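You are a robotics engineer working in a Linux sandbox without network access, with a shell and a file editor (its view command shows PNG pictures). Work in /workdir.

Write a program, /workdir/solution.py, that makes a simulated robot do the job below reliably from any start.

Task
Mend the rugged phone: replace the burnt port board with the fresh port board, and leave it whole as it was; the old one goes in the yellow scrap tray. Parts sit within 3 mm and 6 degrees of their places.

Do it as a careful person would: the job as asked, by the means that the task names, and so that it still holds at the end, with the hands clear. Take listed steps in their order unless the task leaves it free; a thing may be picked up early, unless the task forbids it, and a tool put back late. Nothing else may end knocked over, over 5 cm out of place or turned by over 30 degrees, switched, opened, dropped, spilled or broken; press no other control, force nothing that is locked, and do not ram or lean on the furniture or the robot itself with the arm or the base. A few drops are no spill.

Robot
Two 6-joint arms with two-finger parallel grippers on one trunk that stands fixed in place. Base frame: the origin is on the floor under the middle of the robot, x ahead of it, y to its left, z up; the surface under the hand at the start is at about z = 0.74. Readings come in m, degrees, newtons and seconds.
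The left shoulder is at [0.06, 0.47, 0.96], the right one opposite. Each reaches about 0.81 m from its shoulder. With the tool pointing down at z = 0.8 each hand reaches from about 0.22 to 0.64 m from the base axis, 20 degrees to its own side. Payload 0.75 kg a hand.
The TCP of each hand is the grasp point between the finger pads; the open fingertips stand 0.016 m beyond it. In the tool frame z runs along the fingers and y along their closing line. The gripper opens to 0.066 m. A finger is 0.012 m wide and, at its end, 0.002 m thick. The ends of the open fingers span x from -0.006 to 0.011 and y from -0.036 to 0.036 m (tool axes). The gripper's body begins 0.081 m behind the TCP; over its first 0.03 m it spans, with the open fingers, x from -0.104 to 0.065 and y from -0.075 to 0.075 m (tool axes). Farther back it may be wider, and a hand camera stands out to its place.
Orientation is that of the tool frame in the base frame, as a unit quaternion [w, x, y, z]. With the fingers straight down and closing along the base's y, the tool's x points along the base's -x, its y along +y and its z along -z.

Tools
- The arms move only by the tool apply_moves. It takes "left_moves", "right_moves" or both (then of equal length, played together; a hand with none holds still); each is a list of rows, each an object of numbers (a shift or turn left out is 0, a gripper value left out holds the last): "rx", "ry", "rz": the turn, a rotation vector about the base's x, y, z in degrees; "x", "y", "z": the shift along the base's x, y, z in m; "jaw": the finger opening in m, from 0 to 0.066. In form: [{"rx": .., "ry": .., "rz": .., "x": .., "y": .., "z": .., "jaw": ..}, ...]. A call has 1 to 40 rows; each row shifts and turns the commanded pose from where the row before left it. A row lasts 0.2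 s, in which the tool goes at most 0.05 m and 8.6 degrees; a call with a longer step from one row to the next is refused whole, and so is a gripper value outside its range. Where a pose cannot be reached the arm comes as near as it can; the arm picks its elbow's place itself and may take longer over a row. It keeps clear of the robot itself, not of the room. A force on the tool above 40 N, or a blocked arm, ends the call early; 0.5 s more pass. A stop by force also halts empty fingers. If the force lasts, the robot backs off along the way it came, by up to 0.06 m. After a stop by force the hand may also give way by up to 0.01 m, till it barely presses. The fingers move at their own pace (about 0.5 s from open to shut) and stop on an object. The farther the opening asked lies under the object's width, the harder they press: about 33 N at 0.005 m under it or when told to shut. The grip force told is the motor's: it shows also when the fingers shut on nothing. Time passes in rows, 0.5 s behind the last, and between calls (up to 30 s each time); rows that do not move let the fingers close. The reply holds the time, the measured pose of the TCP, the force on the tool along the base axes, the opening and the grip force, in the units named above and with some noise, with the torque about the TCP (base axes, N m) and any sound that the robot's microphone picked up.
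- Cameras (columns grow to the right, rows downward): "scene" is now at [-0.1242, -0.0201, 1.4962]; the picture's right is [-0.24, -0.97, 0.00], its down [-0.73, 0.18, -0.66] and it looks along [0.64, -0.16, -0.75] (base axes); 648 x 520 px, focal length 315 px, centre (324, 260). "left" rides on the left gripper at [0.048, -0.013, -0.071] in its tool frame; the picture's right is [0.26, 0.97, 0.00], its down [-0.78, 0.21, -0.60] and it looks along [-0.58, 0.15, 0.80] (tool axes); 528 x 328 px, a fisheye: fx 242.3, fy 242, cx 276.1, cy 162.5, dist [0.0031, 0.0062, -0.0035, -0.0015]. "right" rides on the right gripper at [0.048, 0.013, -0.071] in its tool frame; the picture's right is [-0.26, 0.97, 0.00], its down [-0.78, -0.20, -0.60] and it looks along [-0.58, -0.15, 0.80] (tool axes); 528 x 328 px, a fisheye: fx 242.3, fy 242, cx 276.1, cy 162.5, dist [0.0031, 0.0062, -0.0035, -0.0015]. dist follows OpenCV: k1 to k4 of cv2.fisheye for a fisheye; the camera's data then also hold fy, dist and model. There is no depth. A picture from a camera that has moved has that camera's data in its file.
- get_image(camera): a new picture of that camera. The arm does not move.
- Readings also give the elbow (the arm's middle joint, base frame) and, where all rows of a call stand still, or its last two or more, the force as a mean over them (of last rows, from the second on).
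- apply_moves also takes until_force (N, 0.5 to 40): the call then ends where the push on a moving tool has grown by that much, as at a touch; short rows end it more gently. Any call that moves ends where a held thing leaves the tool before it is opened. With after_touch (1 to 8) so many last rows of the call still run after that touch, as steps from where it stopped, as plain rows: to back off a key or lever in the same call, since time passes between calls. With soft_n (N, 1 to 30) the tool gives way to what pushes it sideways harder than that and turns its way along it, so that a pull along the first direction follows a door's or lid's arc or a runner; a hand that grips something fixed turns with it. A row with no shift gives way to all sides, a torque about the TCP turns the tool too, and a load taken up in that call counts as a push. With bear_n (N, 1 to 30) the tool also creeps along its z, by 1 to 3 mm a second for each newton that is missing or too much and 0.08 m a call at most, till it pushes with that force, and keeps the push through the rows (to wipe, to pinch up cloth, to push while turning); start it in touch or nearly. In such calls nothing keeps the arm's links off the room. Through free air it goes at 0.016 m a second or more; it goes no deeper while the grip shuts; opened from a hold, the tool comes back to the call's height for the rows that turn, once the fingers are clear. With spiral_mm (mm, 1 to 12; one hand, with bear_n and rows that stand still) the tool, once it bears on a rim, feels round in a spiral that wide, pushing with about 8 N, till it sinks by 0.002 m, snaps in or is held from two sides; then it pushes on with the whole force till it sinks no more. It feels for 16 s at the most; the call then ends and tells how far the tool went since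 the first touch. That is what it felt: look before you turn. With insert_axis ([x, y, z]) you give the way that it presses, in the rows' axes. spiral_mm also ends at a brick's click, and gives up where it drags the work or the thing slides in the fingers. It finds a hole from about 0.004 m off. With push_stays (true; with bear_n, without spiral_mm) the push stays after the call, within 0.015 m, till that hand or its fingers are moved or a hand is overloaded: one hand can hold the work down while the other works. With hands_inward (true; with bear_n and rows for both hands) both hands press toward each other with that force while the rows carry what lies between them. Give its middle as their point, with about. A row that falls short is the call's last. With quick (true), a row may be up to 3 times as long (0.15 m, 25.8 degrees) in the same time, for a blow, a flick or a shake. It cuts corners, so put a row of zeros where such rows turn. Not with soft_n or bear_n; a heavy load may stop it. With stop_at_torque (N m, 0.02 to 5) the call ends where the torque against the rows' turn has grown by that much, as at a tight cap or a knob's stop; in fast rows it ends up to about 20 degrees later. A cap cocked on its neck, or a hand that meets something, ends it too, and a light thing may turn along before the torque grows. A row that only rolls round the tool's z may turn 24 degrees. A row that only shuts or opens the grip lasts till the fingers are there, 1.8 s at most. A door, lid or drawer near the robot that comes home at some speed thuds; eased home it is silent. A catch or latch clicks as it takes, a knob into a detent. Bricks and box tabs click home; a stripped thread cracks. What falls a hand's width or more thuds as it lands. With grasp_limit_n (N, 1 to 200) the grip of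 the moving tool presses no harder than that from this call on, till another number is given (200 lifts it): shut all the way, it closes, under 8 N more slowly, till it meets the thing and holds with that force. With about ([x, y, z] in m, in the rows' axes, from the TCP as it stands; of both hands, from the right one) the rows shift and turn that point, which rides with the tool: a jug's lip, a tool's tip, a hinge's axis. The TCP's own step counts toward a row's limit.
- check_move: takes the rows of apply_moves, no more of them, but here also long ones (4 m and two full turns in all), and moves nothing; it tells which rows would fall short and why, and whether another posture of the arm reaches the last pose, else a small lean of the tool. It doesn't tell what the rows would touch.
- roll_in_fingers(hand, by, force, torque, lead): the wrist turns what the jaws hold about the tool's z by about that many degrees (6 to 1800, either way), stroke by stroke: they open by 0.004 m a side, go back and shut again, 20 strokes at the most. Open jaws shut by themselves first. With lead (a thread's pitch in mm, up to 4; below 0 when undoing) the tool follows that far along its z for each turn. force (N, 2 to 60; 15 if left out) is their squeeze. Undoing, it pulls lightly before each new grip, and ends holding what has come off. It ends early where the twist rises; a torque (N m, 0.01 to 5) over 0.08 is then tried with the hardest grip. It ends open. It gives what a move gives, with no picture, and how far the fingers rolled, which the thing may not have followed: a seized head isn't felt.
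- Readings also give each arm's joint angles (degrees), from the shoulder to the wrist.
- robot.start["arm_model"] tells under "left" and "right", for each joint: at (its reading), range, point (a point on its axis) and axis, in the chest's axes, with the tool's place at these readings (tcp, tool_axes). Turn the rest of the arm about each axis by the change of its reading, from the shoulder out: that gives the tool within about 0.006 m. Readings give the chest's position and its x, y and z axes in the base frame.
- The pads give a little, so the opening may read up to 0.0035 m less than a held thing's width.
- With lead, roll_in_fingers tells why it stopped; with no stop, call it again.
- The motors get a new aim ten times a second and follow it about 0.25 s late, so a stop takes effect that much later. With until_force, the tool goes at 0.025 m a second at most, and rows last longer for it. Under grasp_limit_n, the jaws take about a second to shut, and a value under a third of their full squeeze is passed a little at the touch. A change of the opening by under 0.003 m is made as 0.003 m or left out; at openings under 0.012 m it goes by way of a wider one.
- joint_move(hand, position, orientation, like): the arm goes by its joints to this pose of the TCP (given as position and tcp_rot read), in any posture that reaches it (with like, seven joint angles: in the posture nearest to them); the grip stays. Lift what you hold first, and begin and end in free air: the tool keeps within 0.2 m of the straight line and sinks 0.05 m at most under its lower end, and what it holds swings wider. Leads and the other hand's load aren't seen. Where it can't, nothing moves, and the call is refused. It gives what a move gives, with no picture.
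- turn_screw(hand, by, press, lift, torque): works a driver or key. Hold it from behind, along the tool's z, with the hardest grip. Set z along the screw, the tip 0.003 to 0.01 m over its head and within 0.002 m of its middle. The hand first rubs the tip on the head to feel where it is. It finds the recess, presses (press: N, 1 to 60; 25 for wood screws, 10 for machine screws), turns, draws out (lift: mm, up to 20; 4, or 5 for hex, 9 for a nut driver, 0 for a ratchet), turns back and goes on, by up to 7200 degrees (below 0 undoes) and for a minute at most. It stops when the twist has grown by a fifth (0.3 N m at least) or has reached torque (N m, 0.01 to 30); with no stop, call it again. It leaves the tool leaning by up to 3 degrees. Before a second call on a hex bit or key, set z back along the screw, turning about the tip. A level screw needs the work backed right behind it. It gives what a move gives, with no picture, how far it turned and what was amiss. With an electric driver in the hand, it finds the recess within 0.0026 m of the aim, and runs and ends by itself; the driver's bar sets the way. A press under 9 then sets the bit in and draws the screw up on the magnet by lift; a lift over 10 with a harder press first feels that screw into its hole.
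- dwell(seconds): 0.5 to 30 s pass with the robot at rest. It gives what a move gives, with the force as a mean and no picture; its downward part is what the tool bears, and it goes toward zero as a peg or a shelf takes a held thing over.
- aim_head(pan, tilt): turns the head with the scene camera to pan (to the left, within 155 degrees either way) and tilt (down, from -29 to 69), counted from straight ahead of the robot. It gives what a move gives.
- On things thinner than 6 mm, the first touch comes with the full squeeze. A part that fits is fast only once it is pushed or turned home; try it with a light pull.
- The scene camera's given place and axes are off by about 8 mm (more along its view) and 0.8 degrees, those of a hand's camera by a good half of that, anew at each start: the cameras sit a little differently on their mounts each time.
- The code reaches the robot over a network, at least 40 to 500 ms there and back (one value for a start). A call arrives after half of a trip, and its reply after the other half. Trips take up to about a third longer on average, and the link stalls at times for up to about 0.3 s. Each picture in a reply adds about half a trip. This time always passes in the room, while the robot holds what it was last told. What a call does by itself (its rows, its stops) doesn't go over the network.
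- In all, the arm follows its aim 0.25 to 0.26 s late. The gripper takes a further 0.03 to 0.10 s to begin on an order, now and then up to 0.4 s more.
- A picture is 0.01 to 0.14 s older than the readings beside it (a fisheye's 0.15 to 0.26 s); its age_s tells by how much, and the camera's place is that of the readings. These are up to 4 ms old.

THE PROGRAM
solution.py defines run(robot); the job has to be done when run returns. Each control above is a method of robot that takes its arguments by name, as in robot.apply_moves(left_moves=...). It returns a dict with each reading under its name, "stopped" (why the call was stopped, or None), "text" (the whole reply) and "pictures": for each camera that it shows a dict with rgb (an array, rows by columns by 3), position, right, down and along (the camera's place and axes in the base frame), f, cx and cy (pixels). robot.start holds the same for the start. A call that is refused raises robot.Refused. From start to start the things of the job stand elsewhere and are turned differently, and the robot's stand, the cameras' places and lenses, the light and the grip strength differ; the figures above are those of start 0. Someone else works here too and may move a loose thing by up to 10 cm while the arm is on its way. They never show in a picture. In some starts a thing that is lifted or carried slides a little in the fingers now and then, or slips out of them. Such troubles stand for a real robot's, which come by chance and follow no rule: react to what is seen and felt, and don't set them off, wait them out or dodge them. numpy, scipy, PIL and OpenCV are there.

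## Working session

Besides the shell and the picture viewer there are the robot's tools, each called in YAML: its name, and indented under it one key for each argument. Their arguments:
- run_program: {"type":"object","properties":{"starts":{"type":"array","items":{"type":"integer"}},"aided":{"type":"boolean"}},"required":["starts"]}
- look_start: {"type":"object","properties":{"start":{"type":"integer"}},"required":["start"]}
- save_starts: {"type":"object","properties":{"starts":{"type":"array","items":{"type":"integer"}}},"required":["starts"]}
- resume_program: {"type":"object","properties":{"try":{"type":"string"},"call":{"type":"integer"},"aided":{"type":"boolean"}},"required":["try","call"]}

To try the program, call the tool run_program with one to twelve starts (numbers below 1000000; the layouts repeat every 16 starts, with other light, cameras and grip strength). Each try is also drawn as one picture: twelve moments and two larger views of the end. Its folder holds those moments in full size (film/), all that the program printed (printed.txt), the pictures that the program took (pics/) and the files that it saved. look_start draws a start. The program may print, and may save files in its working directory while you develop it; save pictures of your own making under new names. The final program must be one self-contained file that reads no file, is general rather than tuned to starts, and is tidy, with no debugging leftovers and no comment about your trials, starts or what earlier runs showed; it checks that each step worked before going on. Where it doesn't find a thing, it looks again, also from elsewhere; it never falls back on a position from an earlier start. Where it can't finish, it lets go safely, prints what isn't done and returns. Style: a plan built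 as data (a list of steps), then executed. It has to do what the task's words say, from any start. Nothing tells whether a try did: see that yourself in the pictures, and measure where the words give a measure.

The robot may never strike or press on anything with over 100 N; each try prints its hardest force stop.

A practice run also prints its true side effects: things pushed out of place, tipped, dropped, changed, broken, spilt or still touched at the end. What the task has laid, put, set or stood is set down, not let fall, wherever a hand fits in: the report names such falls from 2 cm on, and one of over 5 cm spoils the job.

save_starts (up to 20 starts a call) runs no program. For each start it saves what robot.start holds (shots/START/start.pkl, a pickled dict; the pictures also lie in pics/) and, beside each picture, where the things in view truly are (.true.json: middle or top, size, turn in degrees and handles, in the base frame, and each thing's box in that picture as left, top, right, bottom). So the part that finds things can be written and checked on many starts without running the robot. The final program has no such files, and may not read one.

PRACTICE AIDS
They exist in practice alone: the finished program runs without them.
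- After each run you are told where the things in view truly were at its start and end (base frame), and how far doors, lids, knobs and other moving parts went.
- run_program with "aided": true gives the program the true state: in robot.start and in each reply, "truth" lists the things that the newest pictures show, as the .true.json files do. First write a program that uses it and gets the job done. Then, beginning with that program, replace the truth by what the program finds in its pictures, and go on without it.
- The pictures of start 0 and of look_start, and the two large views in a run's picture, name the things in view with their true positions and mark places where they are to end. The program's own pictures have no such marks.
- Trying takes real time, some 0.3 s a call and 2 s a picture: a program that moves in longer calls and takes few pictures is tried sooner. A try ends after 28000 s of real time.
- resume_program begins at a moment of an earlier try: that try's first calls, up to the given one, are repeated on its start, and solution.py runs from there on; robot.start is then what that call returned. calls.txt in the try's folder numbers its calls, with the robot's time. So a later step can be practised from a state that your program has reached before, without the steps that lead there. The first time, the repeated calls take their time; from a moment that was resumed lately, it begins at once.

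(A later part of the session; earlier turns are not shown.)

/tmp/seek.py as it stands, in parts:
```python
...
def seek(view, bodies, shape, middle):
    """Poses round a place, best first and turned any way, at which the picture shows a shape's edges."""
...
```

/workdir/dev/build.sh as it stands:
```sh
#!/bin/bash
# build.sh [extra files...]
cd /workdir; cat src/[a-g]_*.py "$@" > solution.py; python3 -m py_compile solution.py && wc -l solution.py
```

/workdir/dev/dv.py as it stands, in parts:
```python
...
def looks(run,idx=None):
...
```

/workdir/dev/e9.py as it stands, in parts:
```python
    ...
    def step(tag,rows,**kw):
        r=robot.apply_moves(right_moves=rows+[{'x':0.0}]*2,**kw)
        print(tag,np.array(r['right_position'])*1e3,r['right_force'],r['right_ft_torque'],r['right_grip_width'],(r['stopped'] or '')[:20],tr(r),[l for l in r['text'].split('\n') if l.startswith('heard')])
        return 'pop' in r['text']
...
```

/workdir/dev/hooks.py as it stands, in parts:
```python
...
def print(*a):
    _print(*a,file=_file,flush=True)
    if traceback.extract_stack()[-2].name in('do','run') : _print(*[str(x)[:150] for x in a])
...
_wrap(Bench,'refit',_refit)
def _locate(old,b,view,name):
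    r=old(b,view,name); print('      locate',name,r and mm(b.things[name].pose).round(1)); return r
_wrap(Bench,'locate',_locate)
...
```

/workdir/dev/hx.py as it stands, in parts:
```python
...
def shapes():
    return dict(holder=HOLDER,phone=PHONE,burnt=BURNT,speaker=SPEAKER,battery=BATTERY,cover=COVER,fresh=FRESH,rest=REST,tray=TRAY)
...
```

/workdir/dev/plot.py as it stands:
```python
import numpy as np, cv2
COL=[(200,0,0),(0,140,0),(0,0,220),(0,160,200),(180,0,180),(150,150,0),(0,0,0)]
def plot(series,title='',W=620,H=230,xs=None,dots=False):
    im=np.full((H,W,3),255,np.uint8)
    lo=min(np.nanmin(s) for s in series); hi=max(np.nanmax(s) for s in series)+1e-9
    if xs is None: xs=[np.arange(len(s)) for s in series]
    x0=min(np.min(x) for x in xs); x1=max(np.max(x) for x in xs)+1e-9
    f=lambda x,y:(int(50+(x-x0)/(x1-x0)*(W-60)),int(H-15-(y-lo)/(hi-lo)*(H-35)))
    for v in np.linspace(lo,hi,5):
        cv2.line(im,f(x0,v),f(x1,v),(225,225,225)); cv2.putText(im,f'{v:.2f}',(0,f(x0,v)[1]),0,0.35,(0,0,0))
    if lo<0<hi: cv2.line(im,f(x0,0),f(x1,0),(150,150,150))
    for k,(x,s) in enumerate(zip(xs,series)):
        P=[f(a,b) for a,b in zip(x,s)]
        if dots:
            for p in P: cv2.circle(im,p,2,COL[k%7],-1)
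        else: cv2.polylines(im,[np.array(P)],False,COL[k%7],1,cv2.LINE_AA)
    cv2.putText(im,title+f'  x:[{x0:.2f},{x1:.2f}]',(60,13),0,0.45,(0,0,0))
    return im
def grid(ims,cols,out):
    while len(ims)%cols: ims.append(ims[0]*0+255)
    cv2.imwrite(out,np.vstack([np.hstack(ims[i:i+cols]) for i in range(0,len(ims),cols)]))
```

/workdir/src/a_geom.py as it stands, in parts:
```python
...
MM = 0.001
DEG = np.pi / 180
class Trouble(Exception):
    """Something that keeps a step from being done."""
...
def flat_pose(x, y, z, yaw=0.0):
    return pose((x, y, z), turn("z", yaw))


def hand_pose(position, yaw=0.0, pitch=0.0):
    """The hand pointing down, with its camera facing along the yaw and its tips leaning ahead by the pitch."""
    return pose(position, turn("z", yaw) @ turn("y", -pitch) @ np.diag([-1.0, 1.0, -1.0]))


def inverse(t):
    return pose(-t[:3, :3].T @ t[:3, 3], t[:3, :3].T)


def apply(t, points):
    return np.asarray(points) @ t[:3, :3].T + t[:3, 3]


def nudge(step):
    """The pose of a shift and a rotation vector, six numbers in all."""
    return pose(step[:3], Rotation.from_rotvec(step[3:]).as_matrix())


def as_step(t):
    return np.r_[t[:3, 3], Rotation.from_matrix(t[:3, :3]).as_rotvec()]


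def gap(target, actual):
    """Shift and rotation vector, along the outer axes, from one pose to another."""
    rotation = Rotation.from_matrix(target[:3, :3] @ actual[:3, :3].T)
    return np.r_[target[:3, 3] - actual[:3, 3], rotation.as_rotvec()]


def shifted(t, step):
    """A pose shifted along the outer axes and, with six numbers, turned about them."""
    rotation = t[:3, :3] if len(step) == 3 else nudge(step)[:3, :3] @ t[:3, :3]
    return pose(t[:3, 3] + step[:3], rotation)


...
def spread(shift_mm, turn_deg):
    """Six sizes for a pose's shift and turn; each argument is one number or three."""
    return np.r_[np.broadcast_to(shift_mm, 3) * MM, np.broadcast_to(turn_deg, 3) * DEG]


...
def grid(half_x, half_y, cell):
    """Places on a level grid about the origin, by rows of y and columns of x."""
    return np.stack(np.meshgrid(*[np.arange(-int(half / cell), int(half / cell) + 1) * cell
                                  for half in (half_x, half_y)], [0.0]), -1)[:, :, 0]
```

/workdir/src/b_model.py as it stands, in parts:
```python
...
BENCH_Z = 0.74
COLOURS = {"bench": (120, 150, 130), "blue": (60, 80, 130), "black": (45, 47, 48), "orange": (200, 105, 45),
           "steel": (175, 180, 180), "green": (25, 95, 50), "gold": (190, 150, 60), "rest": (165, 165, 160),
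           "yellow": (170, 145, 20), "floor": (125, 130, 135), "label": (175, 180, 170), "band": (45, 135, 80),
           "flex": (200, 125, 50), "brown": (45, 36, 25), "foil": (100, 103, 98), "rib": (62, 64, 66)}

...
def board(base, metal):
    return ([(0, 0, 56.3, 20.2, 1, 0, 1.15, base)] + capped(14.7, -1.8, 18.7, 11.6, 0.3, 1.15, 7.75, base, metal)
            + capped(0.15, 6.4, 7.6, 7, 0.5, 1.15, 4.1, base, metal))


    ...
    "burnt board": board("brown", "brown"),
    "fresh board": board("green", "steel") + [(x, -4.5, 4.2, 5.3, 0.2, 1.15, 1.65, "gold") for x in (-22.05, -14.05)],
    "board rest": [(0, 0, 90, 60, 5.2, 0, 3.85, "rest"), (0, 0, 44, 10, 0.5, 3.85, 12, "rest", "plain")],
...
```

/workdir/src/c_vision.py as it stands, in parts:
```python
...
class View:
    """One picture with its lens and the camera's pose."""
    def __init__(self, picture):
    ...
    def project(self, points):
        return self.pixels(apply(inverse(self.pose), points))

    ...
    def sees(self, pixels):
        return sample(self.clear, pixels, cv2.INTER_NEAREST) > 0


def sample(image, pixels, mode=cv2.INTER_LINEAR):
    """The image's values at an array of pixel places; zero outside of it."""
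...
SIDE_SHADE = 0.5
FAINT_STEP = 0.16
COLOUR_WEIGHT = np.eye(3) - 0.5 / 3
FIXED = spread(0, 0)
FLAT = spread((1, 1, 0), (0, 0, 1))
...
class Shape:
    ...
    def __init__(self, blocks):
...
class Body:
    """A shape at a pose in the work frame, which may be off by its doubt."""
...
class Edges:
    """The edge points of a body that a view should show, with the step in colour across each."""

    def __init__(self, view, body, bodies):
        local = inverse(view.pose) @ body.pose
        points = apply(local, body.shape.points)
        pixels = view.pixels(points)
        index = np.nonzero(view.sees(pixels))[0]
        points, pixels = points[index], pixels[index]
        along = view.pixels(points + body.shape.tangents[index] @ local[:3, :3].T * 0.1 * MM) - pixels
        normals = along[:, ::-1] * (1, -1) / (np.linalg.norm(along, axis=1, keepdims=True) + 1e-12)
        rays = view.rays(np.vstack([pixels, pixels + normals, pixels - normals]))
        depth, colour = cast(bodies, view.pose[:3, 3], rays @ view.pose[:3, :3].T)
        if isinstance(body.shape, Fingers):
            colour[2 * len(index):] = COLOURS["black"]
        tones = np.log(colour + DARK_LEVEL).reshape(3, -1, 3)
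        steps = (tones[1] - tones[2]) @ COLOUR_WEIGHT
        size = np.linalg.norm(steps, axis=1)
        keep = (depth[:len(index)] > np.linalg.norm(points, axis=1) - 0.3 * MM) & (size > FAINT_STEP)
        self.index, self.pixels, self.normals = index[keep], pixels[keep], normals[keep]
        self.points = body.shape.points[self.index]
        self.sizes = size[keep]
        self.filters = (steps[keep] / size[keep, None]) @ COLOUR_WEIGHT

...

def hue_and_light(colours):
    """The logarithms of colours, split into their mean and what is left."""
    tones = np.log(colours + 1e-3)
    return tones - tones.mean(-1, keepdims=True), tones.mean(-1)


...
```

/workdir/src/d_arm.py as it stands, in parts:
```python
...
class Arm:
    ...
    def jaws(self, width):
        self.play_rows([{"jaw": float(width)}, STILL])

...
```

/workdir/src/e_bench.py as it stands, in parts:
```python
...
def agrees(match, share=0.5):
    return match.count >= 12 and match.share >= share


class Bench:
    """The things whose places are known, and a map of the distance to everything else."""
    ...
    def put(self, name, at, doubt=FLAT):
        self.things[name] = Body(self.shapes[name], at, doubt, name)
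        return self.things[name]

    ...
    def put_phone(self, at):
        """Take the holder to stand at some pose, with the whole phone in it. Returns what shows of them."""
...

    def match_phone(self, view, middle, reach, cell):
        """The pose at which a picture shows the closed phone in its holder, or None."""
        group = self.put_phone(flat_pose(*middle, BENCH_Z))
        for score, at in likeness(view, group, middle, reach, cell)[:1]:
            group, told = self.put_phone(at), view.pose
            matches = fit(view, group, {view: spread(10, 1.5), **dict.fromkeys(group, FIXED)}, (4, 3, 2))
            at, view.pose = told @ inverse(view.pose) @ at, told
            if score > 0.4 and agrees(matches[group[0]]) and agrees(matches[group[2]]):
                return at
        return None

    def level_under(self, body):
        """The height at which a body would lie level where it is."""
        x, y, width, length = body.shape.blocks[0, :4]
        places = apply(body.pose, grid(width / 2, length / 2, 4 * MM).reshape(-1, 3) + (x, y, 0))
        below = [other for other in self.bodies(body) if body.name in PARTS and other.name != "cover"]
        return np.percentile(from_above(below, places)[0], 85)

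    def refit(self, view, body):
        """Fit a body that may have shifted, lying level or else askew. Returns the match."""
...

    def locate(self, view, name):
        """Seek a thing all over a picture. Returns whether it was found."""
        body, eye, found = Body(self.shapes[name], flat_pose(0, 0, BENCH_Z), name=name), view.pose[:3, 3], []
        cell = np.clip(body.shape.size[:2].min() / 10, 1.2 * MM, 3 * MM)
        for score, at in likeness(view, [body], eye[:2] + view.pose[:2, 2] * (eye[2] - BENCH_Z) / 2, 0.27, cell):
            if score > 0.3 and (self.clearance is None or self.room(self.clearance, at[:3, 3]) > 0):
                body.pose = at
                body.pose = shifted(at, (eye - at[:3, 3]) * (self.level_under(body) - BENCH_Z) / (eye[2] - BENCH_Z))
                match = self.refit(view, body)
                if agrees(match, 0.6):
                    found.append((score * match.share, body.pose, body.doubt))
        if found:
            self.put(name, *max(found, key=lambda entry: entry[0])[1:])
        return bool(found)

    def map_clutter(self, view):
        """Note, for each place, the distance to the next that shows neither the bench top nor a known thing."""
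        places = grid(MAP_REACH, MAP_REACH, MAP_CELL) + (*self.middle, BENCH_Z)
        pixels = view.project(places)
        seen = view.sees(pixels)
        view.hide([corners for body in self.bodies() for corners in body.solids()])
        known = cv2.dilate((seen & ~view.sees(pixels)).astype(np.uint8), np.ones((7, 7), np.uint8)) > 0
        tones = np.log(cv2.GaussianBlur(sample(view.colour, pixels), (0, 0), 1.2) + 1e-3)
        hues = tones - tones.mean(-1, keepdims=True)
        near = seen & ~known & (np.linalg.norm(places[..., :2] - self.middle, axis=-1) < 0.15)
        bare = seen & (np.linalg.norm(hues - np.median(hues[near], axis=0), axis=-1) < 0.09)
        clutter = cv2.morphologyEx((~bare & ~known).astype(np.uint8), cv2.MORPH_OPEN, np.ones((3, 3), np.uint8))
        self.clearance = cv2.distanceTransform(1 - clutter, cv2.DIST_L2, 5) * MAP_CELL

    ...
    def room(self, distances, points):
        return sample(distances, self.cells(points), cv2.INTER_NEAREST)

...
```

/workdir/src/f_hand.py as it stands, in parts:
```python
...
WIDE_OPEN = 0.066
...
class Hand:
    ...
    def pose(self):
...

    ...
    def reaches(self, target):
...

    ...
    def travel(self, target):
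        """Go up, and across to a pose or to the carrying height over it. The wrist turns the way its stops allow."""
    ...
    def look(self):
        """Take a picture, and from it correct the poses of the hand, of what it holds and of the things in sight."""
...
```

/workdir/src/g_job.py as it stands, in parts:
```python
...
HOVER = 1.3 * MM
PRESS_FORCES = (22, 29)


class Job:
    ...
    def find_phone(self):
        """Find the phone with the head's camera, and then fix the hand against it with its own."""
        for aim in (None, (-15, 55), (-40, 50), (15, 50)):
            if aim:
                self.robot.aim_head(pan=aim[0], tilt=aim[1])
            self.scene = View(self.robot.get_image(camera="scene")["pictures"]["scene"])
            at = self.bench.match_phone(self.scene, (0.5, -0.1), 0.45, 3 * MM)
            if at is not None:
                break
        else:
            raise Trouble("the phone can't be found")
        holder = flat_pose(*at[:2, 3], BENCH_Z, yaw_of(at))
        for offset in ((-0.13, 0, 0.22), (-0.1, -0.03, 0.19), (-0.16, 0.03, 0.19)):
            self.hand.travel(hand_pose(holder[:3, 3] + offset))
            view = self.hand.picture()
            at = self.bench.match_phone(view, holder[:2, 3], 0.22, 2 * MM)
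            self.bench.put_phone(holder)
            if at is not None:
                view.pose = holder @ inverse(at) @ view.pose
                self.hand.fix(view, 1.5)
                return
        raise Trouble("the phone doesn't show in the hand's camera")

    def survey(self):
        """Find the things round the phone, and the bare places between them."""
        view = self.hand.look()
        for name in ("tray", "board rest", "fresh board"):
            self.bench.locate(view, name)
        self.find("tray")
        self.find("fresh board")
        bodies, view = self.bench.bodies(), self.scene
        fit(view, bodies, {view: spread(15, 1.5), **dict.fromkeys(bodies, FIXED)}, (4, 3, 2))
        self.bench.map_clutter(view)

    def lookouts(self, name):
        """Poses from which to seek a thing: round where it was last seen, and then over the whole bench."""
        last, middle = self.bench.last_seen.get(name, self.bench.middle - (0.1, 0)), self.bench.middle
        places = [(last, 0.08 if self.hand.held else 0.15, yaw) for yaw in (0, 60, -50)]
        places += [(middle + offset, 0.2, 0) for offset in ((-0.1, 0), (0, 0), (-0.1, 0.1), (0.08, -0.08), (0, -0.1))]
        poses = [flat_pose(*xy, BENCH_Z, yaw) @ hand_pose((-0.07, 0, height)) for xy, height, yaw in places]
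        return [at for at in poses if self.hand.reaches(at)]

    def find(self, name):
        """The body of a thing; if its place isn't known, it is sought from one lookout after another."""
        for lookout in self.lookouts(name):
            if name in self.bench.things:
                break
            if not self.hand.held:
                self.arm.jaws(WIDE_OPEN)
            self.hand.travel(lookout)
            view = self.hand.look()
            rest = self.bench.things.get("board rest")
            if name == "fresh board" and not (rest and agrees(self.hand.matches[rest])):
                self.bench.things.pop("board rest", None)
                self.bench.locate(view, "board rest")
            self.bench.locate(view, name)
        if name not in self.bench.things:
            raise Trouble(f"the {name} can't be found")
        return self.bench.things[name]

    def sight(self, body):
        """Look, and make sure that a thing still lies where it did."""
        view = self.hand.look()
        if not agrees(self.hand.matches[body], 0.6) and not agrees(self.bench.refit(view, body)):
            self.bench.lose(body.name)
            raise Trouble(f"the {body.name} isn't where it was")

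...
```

```bash
cd /workdir && python3 - <<'EOF'
import re
s=open('src/c_vision.py').read()
i=s.index('def hue_and_light')
s=s[:i]+'''def seek(view, shape, middle):
    """The poses round a place, best first and turned any way, at which a picture shows a shape's edges."""
    cell = np.clip(shape.size[:2].min() / 12, 1.4 * MM, 4 * MM)
    margin, span = int(np.linalg.norm(shape.size[:2]) / cell) + 3, 2 * SEARCH_CELLS + 1
    area = grid(*[(SEARCH_CELLS + margin + 0.5) * cell] * 2, cell) + middle
    tone, plans, found = np.log(cv2.GaussianBlur(view.colour, (0, 0), 0.7)), {}, []
    for height in set(shape.points[:, 2]):
        pixels = view.project(area + (0, 0, height))
        plan = np.where(view.sees(pixels)[..., None], sample(tone, pixels), np.nan)
        plans[height] = cv2.GaussianBlur(plan, (3, 3), 0)
    for yaw in range(-180, 180, 6):
        body, scores = Body(shape, flat_pose(*middle, yaw)), np.zeros((span, span), np.float32)
        edges, rotation = Edges(view, body, [body], anywhere=True), body.pose[:2, :2].T
        places = edges.points[:, :2] @ rotation / cell + margin
        sides = shape.tangents[edges.index, 1::-1] * (-1.3, 1.3) @ rotation
        for k in np.linspace(0, len(places) - 1, 70).astype(int):
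            corners = np.rint([places[k] + sides[k], places[k] - sides[k]]).astype(int)
            one, other = (plans[edges.points[k, 2]][y:y + span, x:x + span] for x, y in corners)
            rise = cv2.transform(one - other, edges.filters[k:k + 1] / edges.sizes[k])
            scores += np.nan_to_num(np.clip(rise, -0.3, 0.5))
        for _ in range(3):
            _, score, _, (column, row) = cv2.minMaxLoc(scores)
            cv2.circle(scores, (column, row), margin // 2, 0, -1)
            found.append((score, flat_pose(*area[row + margin, column + margin], yaw)))
    best = []
    for _, at in sorted(found, key=lambda entry: -entry[0]):
        steps = [gap(at, other) for other in best]
        if len(best) < 6 and all(np.linalg.norm(step[:2]) > 15 * MM or abs(step[5]) > 45 * DEG for step in steps):
            best.append(at)
    return best
'''
s=s.replace('''    def __init__(self, view, body, bodies):
        local = inverse(view.pose) @ body.pose
        points = apply(local, body.shape.points)
        pixels = view.pixels(points)
        index = np.nonzero(view.sees(pixels))[0]
''','''    def __init__(self, view, body, bodies, anywhere=False):
        local = inverse(view.pose) @ body.pose
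        points = apply(local, body.shape.points)
        pixels = view.pixels(points)
        index = np.nonzero(view.sees(pixels) | anywhere)[0]
''')
s=s.replace('FAINT_STEP = 0.16\n','FAINT_STEP = 0.16\nSEARCH_CELLS = 110\n')
open('src/c_vision.py','w').write(s)
s=open('src/b_model.py').read()
s=s.replace('''"steel": (175, 180, 180), "green": (25, 95, 50), "gold": (190, 150, 60), "rest": (165, 165, 160),''','''"steel": (175, 180, 180), "green": (90, 160, 115), "gold": (225, 205, 120), "rest": (165, 165, 160),''')
s=s.replace('''"foil": (100, 103, 98), "rib": (62, 64, 66)}''','''"foil": (100, 103, 98), "rib": (62, 64, 66),
           "tin": (220, 222, 222)}''')
s=s.replace('board("green", "steel")','board("green", "tin")')
open('src/b_model.py','w').write(s)
s=open('src/e_bench.py').read()
i=s.index('    def match_phone'); j=s.index('    def level_under')
s=s[:i]+'''    def match_phone(self, view, middle):
        """The pose, round some place, at which a picture shows the closed phone in its holder; or None."""
        told, best = view.pose, (0.55, None)
        for at in seek(view, self.shapes["holder"], (*middle, BENCH_Z)):
            group = self.put_phone(at)
            matches = fit(view, group, {view: spread(10, 1.5), **dict.fromkeys(group, FIXED)}, (4, 3, 2)).values()
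            at, view.pose = told @ inverse(view.pose) @ at, told
            if all(agrees(match, best[0]) for match in matches):
                best = min(match.share for match in matches), at
        return best[1]

'''+s[j:]
i=s.index('    def locate'); j=s.index('    def map_clutter')
s=s[:i]+'''    def locate(self, view, name, middle):
        """Seek a thing in a picture, round some place. Returns whether it was found."""
        body, eye, found = Body(self.shapes[name], flat_pose(*middle, BENCH_Z), name=name), view.pose[:3, 3], []
        level = self.level_under(body)
        for at in seek(view, body.shape, (*middle, level)):
            body.pose = at
            body.pose = shifted(at, (eye - at[:3, 3]) * (self.level_under(body) - level) / (eye[2] - level))
            if self.clearance is None or self.room(self.clearance, body.pose[:3, 3]) > 0:
                match = self.refit(view, body)
                if agrees(match, 0.7):
                    found.append((match.share * match.count ** 0.5, body.pose, body.doubt))
        if found:
            self.put(name, *max(found, key=lambda entry: entry[0])[1:])
        return bool(found)

'''+s[j:]
open('src/e_bench.py','w').write(s)
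EOF
cat > /tmp/ev4.py <<'EOF'
exec(open('dev/dv.py').read())
import json
_fit=fit; OUT=[]
def fit(view,bodies,loose,*a,**k):
    m=_fit(view,bodies,loose,*a,**k); OUT.append('/'.join(f'{x.share:.2f}' for x in m.values())); return m
for s in eval(sys.argv[1]):
    st=pickle.load(open(f'shots/{s}/start.pkl','rb')); v=View(st['pictures']['scene']); b=Bench(); OUT.clear(); t0=time.time()
    at=b.match_phone(v,(0.5,-0.1))
    print(s,None if at is None else (as_step(at)/spread(1,1)).round(0)[[0,1,5]],' '.join(OUT),f'{time.time()-t0:.1f}s',flush=True)
for s in eval(sys.argv[2]):
  for v in looks(f'029_start{s}',[0,2]):
    b=Bench(); OUT.clear(); t0=time.time(); v.pose=v.pose@nudge(np.array([5,5,-4,3,-3,3])*spread(1,1))
    at=b.match_phone(v,v.L['middle'])
    print(s,None if at is None else (as_step(at)/spread(1,1)).round(0)[[0,1,5]],' '.join(OUT),f'{time.time()-t0:.1f}s',flush=True)
EOF
(python3 /tmp/ev4.py "range(8)" "[16,17,18,19]" > /tmp/o1 & python3 /tmp/ev4.py "range(8,16)" "[20,21,22,23]" > /tmp/o2; wait; cat /tmp/o1 /tmp/o2)
```

```text
0 [ 490. -130.   -0.] 0.95/0.50/0.65 0.98/0.96/0.99 0.51/0.25/0.19 0.53/0.14/0.13 0.50/0.19/0.27 0.50/0.30/0.24 1.9s
1 [ 510. -145.    0.] 0.92/0.44/0.66 0.93/0.83/0.97 0.59/0.41/0.15 0.55/0.31/0.39 0.61/0.14/0.17 0.63/0.22/0.07 1.8s
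2 [ 509. -132.    0.] 0.96/0.46/0.66 0.42/0.24/0.18 0.31/0.22/0.16 0.98/0.79/0.97 0.53/0.46/0.16 0.53/0.29/0.36 1.8s
3 [ 559. -180.    0.] 0.98/0.48/0.66 0.55/0.15/0.06 1.00/0.77/0.97 0.58/0.11/0.23 0.55/0.23/0.10 0.54/0.11/0.05 1.8s
4 [ 500. -127.    0.] 0.95/0.44/0.66 0.99/0.95/1.00 0.52/0.14/0.19 0.57/0.12/0.24 0.51/0.33/0.39 0.54/0.44/0.13 1.8s
5 [ 500. -138.   -0.] 0.94/0.41/0.57 0.99/0.79/0.95 0.54/0.11/0.12 0.49/0.18/0.08 0.52/0.08/0.04 0.52/0.17/0.01 1.8s
6 [ 522. -126.    0.] 0.97/0.41/0.62 0.99/0.89/1.00 0.39/0.12/0.05 0.52/0.25/0.40 0.37/0.14/0.07 0.56/0.44/0.15 1.8s
7 [ 513. -138.   -0.] 0.98/0.46/0.65 0.99/0.94/1.00 0.56/0.45/0.14 0.55/0.33/0.40 0.42/0.38/0.04 0.38/0.00/0.00 1.8s
16 [ 481. -144.   -5.] 0.93/0.43/0.58 0.99/0.95/0.99 0.53/0.34/0.05 0.53/0.24/0.32 0.39/0.28/0.00 0.40/0.11/0.13 2.0s
16 [ 484. -145.   -5.] 0.82/0.48/0.62 0.82/0.97/1.00 0.51/0.00/0.00 0.52/0.00/0.00 0.38/0.28/0.05 0.48/0.16/0.22 1.9s
17 [ 496. -138.   -4.] 0.92/0.45/0.59 0.96/0.98/0.99 0.37/0.30/0.01 0.52/0.37/0.05 0.53/0.24/0.35 0.32/0.11/0.05 2.0s
17 [ 499. -139.   -4.] 0.80/0.51/0.65 0.81/0.98/0.99 0.37/0.28/0.06 0.47/0.18/0.24 0.42/0.03/0.01 0.42/0.03/0.06 2.0s
18 [ 466. -151.   -5.] 0.93/0.42/0.60 0.99/0.95/0.99 0.53/0.36/0.05 0.53/0.24/0.32 0.39/0.27/0.00 0.39/0.09/0.23 2.0s
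18 [ 469. -152.   -5.] 0.84/0.47/0.65 0.99/0.98/1.00 0.48/0.27/0.07 0.47/0.20/0.25 0.58/0.03/0.00 0.22/0.07/0.10 1.8s
19 [ 546. -194.   -5.] 0.93/0.44/0.57 0.97/0.93/0.98 0.52/0.33/0.05 0.45/0.05/0.00 0.39/0.30/0.00 0.45/0.00/0.00 1.9s
19 [ 548. -194.   -5.] 0.82/0.48/0.58 0.82/0.94/0.99 0.48/0.00/0.00 0.49/0.00/0.00 0.25/0.00/0.05 0.21/0.01/0.01 1.9s
8 [ 498. -115.    0.] 0.93/0.41/0.67 0.97/0.97/0.99 0.57/0.46/0.15 0.56/0.25/0.40 0.55/0.00/0.00 0.55/0.00/0.00 1.8s
9 [ 487. -122.    0.] 0.95/0.50/0.60 0.98/0.80/0.90 0.35/0.21/0.12 0.30/0.10/0.13 0.39/0.24/0.18 0.54/0.17/0.09 1.9s
10 [ 500. -125.    1.] 0.90/0.52/0.64 0.94/0.88/0.98 0.55/0.38/0.15 0.50/0.24/0.39 0.50/0.10/0.05 0.46/0.14/0.19 1.8s
11 [ 499. -140.    0.] 0.96/0.46/0.66 0.97/0.79/0.98 0.56/0.39/0.15 0.53/0.33/0.39 0.37/0.04/0.09 0.40/0.19/0.17 1.8s
12 [ 494. -140.    0.] 0.92/0.46/0.60 0.98/0.88/0.95 0.49/0.23/0.14 0.43/0.09/0.31 0.50/0.19/0.15 0.43/0.20/0.19 1.8s
13 [ 505. -191.   -0.] 0.94/0.47/0.59 0.99/0.81/0.92 0.46/0.12/0.07 0.56/0.16/0.03 0.54/0.42/0.15 0.50/0.26/0.32 1.9s
14 [ 512. -147.    0.] 0.95/0.40/0.55 0.98/0.84/0.90 0.57/0.39/0.14 0.53/0.32/0.39 0.36/0.25/0.02 0.30/0.11/0.09 1.8s
15 [ 518. -127.    0.] 0.33/0.11/0.06 0.91/0.46/0.66 0.95/0.78/0.99 0.54/0.40/0.15 0.33/0.11/0.05 0.46/0.16/0.25 1.9s
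20 [ 485. -133.   -4.] 0.92/0.40/0.56 0.98/0.91/0.98 0.52/0.34/0.05 0.39/0.26/0.00 0.52/0.24/0.32 0.31/0.04/0.00 2.0s
20 [ 486. -133.   -4.] 0.84/0.47/0.57 0.84/0.96/0.99 0.35/0.03/0.00 0.53/0.31/0.08 0.45/0.00/0.00 0.27/0.03/0.08 2.0s
21 [ 483. -143.   -4.] 0.95/0.47/0.57 0.98/0.92/0.99 0.52/0.35/0.05 0.39/0.28/0.00 0.52/0.24/0.32 0.44/0.05/0.00 2.0s
21 [ 486. -143.   -4.] 0.82/0.48/0.58 0.82/0.96/0.99 0.49/0.01/0.00 0.50/0.00/0.00 0.46/0.17/0.20 0.47/0.26/0.04 2.0s
22 [ 482. -125.   -5.] 0.97/0.45/0.60 0.99/0.98/1.00 0.40/0.30/0.01 0.54/0.37/0.05 0.54/0.24/0.35 0.22/0.11/0.04 1.9s
22 [ 485. -126.   -4.] 0.88/0.48/0.64 0.87/0.99/0.99 0.44/0.00/0.11 0.41/0.00/0.04 0.57/0.00/0.00 0.22/0.15/0.10 1.9s
23 [ 496. -150.   -4.] 0.94/0.44/0.56 0.99/0.93/0.98 0.39/0.28/0.00 0.49/0.06/0.00 0.52/0.34/0.05 0.50/0.24/0.34 1.9s
23 [ 499. -151.   -4.] 0.80/0.96/0.99 0.80/0.45/0.56 0.50/0.00/0.00 0.49/0.00/0.00 0.38/0.27/0.04 0.34/0.16/0.19 1.9s
```

```bash
cd /workdir && python3 - <<'EOF'
s=open('src/e_bench.py').read()
s=s.replace("told, best = view.pose, (0.55, None)","told, best = view.pose, (0.6, None)")
open('src/e_bench.py','w').write(s)
s=open('src/g_job.py').read()
s=s.replace("match_phone(self.scene, (0.5, -0.1), 0.45, 3 * MM)","match_phone(self.scene, (0.5, -0.1))")
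s=s.replace("match_phone(view, holder[:2, 3], 0.22, 2 * MM)","match_phone(view, holder[:2, 3])")
s=s.replace("((-0.13, 0, 0.22), (-0.1, -0.03, 0.19), (-0.16, 0.03, 0.19))","((-0.17, 0.02, 0.21), (-0.12, -0.03, 0.19), (-0.2, 0, 0.15))")
i=s.index('    def survey'); j=s.index('    def sight')
s=s[:i]+'''    def survey(self):
        """Find the things round the phone, and the bare places between them."""
        bench, view = self.bench, self.hand.look()
        bench.locate(view, "tray", bench.middle)
        if bench.locate(view, "board rest", bench.middle - (0.1, 0)):
            bench.last_seen["fresh board"] = bench.things["board rest"].pose[:2, 3]
        self.find("tray")
        self.find("fresh board")
        bodies, view = bench.bodies(), self.scene
        fit(view, bodies, {view: spread(15, 1.5), **dict.fromkeys(bodies, FIXED)}, (4, 3, 2))
        bench.map_clutter(view)

    def lookouts(self, name):
        """Places to seek a thing at, with the hand's pose for each: where it was last seen, then the whole bench.

        The camera looks aslant, since from straight above the lamp's sheen hides a glossy thing.
        """
        middle = self.bench.middle
        last = self.bench.last_seen.get(name, middle - (0.1, 0))
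        places = [(last, yaw) for yaw in (0, 60, -50)] + [(middle + offset, 0) for offset in ROUND_PHONE]
        away = (-0.06, 0, 0.07) if self.hand.held else (-0.09, 0, 0.12)
        lookouts = [(xy, flat_pose(*xy, BENCH_Z, yaw) @ hand_pose(away)) for xy, yaw in places]
        return [(xy, at) for xy, at in lookouts if self.hand.reaches(at)]

    def find(self, name):
        """The body of a thing; if its place isn't known, it is sought from one lookout after another."""
        bench, hand = self.bench, self.hand
        for place, lookout in [] if name in bench.things else self.lookouts(name):
            if not hand.held:
                self.arm.jaws(WIDE_OPEN)
            hand.travel(lookout)
            view = hand.look()
            rest = bench.things.get("board rest")
            if name == "fresh board" and not (rest and agrees(hand.matches[rest])):
                bench.things.pop("board rest", None)
                bench.locate(view, "board rest", place)
            if bench.locate(view, name, place):
                break
        if name not in bench.things:
            raise Trouble(f"the {name} can't be found")
        return bench.things[name]

'''+s[j:]
s=s.replace("PRESS_FORCES = (22, 29)\n","PRESS_FORCES = (22, 29)\nROUND_PHONE = [(-0.13, 0.08), (0, 0.12), (0, 0), (-0.13, -0.08), (0, -0.12), (0.12, -0.05), (0.12, 0.08), (-0.2, 0)]\n")
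open('src/g_job.py','w').write(s)
s=open('dev/hooks.py').read()
s=s.replace("def _locate(old,b,view,name):\n    r=old(b,view,name);","def _locate(old,b,view,name,*a):\n    r=old(b,view,name,*a);")
open('dev/hooks.py','w').write(s)
EOF
dev/build.sh dev/hooks.py
```

```text
1409 solution.py
```

run_program:
  starts: [16,21]
  aided: true

```text
start 16: the program crashed; ended at 254 s after 163 calls; force stops 0; side effects: none; picture: runs/030_start16/film.png
truly, at the start (base frame, m): fresh port board middle [0.36, -0.071, 0.756], turned -150.0 degrees; orange back cover middle [0.5, -0.116, 0.768], turned 180.0 degrees; yellow scrap tray top [0.35, -0.205, 0.744], turned -180.0 degrees; yellow scrap tray middle [0.35, -0.205, 0.752], turned -180.0 degrees; rugged phone middle [0.5, -0.135, 0.759], turned 180.0 degrees; leaflet middle [0.529, -0.468, 0.873], turned 174.0 degrees; board rest middle [0.36, -0.071, 0.746], turned -150.0 degrees
truly, at the end (base frame, m): fresh port board middle [0.361, -0.081, 0.753], turned -149.0 degrees; speaker module middle [0.415, -0.108, 0.744], turned 166.0 degrees; large battery middle [0.472, -0.284, 0.745], turned 105.0 degrees; orange back cover middle [0.603, -0.258, 0.751], turned 136.0 degrees; burnt port board middle [0.35, -0.205, 0.748], turned 179.0 degrees; yellow scrap tray top [0.35, -0.205, 0.744], turned -180.0 degrees; board rest middle [0.355, -0.067, 0.746], turned -148.0 degrees; yellow scrap tray middle [0.35, -0.205, 0.752], turned -180.0 degrees; rugged phone middle [0.5, -0.135, 0.759], turned -180.0 degrees
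 in: the fingers missed the fresh board
put the fresh board in: the fresh board isn't where it was
Traceback (most recent call last):
  File "solution.py", line 1408, in run
    try: _run(Spy(robot))
         ~~~~^^^^^^^^^^^^
  File "solution.py", line 1319, in run
    if not job.do(step):
           ~~~~~~^^^^^^
  File "solution.py", line 1337, in <lambda>
    old=getattr(cls,name); setattr(cls,name,lambda self,*a,**k: f(old,self,*a,**k))
                                                                ~^^^^^^^^^^^^^^^^^
  File "solution.py", line 1377, in _do
    print(f'== {step.words} (t={j.arm.time:.0f}, call {j.robot.calls})'); return old(j,step)
                                                                                 ~~~^^^^^^^^
  File "solution.py", line 1277, in do
    trouble = self.attempt(lambda: step.action(self, *step.things))
  File "solution.py", line 1265, in attempt
    action()
    ~~~~~~^^
  File "solution.py", line 1277, in <lambda>
    trouble = self.attempt(lambda: step.action(self, *step.things))
                                   ~~~~~~~~~~~^^^^^^^^^^^^^^^^^^^^
  File "solution.py", line 1204, in put_in
    self.take(name)
    ~~~~~~~~~^^^^^^
  File "solution.py", line 1126, in take
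    body = self.find(name)
  File "solution.py", line 1102, in find
    if bench.locate(view, name, place):
       ~~~~~~~~~~~~^^^^^^^^^^^^^^^^^^^
  File "solution.py", line 1337, in <lambda>
    old=getattr(cls,name); setattr(cls,name,lambda self,*a,**k: f(old,self,*a,**k))
                                                                ~^^^^^^^^^^^^^^^^^
  File "solution.py", line 1383, in _locate
    r=old(b,view,name,*a); print('      locate',name,r and mm(b.things[name].pose).round(1)); return r
  File "solution.py", line 828, in locate
    if self.clearance is None or self.room(self.clearance, body.pose[:3, 3]) > 0:
                                 ~~~~~~~~~^^^^^^^^^^^^^^^^^^^^^^^^^^^^^^^^^^
  File "solution.py", line 854, in room
    return sample(distances, self.cells(points), cv2.INTER_NEAREST)
  File "solution.py", line 267, in sample
    return values.reshape(*np.shape(pixels)[:-1], *image.shape[2:])
           ~~~~~~~~~~~~~~^^^^^^^^^^^^^^^^^^^^^^^^^^^^^^^^^^^^^^^^^^
TypeError: reshape() takes exactly 1 argument (0 given)

start 21: the program ran to its end; ended at 356 s after 237 calls; force stops 0; side effects: none; picture: runs/030_start21/film.png
truly, at the start (base frame, m): fresh port board middle [0.331, -0.048, 0.756], turned -148.0 degrees; orange back cover middle [0.5, -0.116, 0.768], turned -180.0 degrees; yellow scrap tray top [0.35, -0.205, 0.744], turned -180.0 degrees; board rest middle [0.331, -0.048, 0.746], turned -148.0 degrees; yellow scrap tray middle [0.35, -0.205, 0.752], turned -180.0 degrees; rugged phone middle [0.5, -0.135, 0.759], turned -180.0 degrees; leaflet middle [0.523, -0.489, 0.873], turned -179.0 degrees
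truly, at the end (base frame, m): fresh port board middle [0.5, -0.073, 0.761], turned 179.0 degrees; orange back cover middle [0.5, -0.116, 0.768], turned -180.0 degrees; burnt port board middle [0.349, -0.204, 0.748], turned 179.0 degrees; yellow scrap tray top [0.35, -0.205, 0.744], turned -180.0 degrees; rugged phone middle [0.5, -0.135, 0.759], turned -180.0 degrees; yellow scrap tray middle [0.35, -0.205, 0.752], turned -180.0 degrees; board rest middle [0.331, -0.048, 0.746], turned -148.0 degrees; yellow plug middle [0.822, -0.133, 0.745], turned -180.0 degrees; leaflet middle [0.523, -0.489, 0.873], turned -179.0 degrees; yellow lead middle [0.85, -0.041, 0.743]; yellow plug middle [0.878, -0.133, 0.745], turned -180.0 degrees
The phone is mended, and the burnt board lies in the tray.
```

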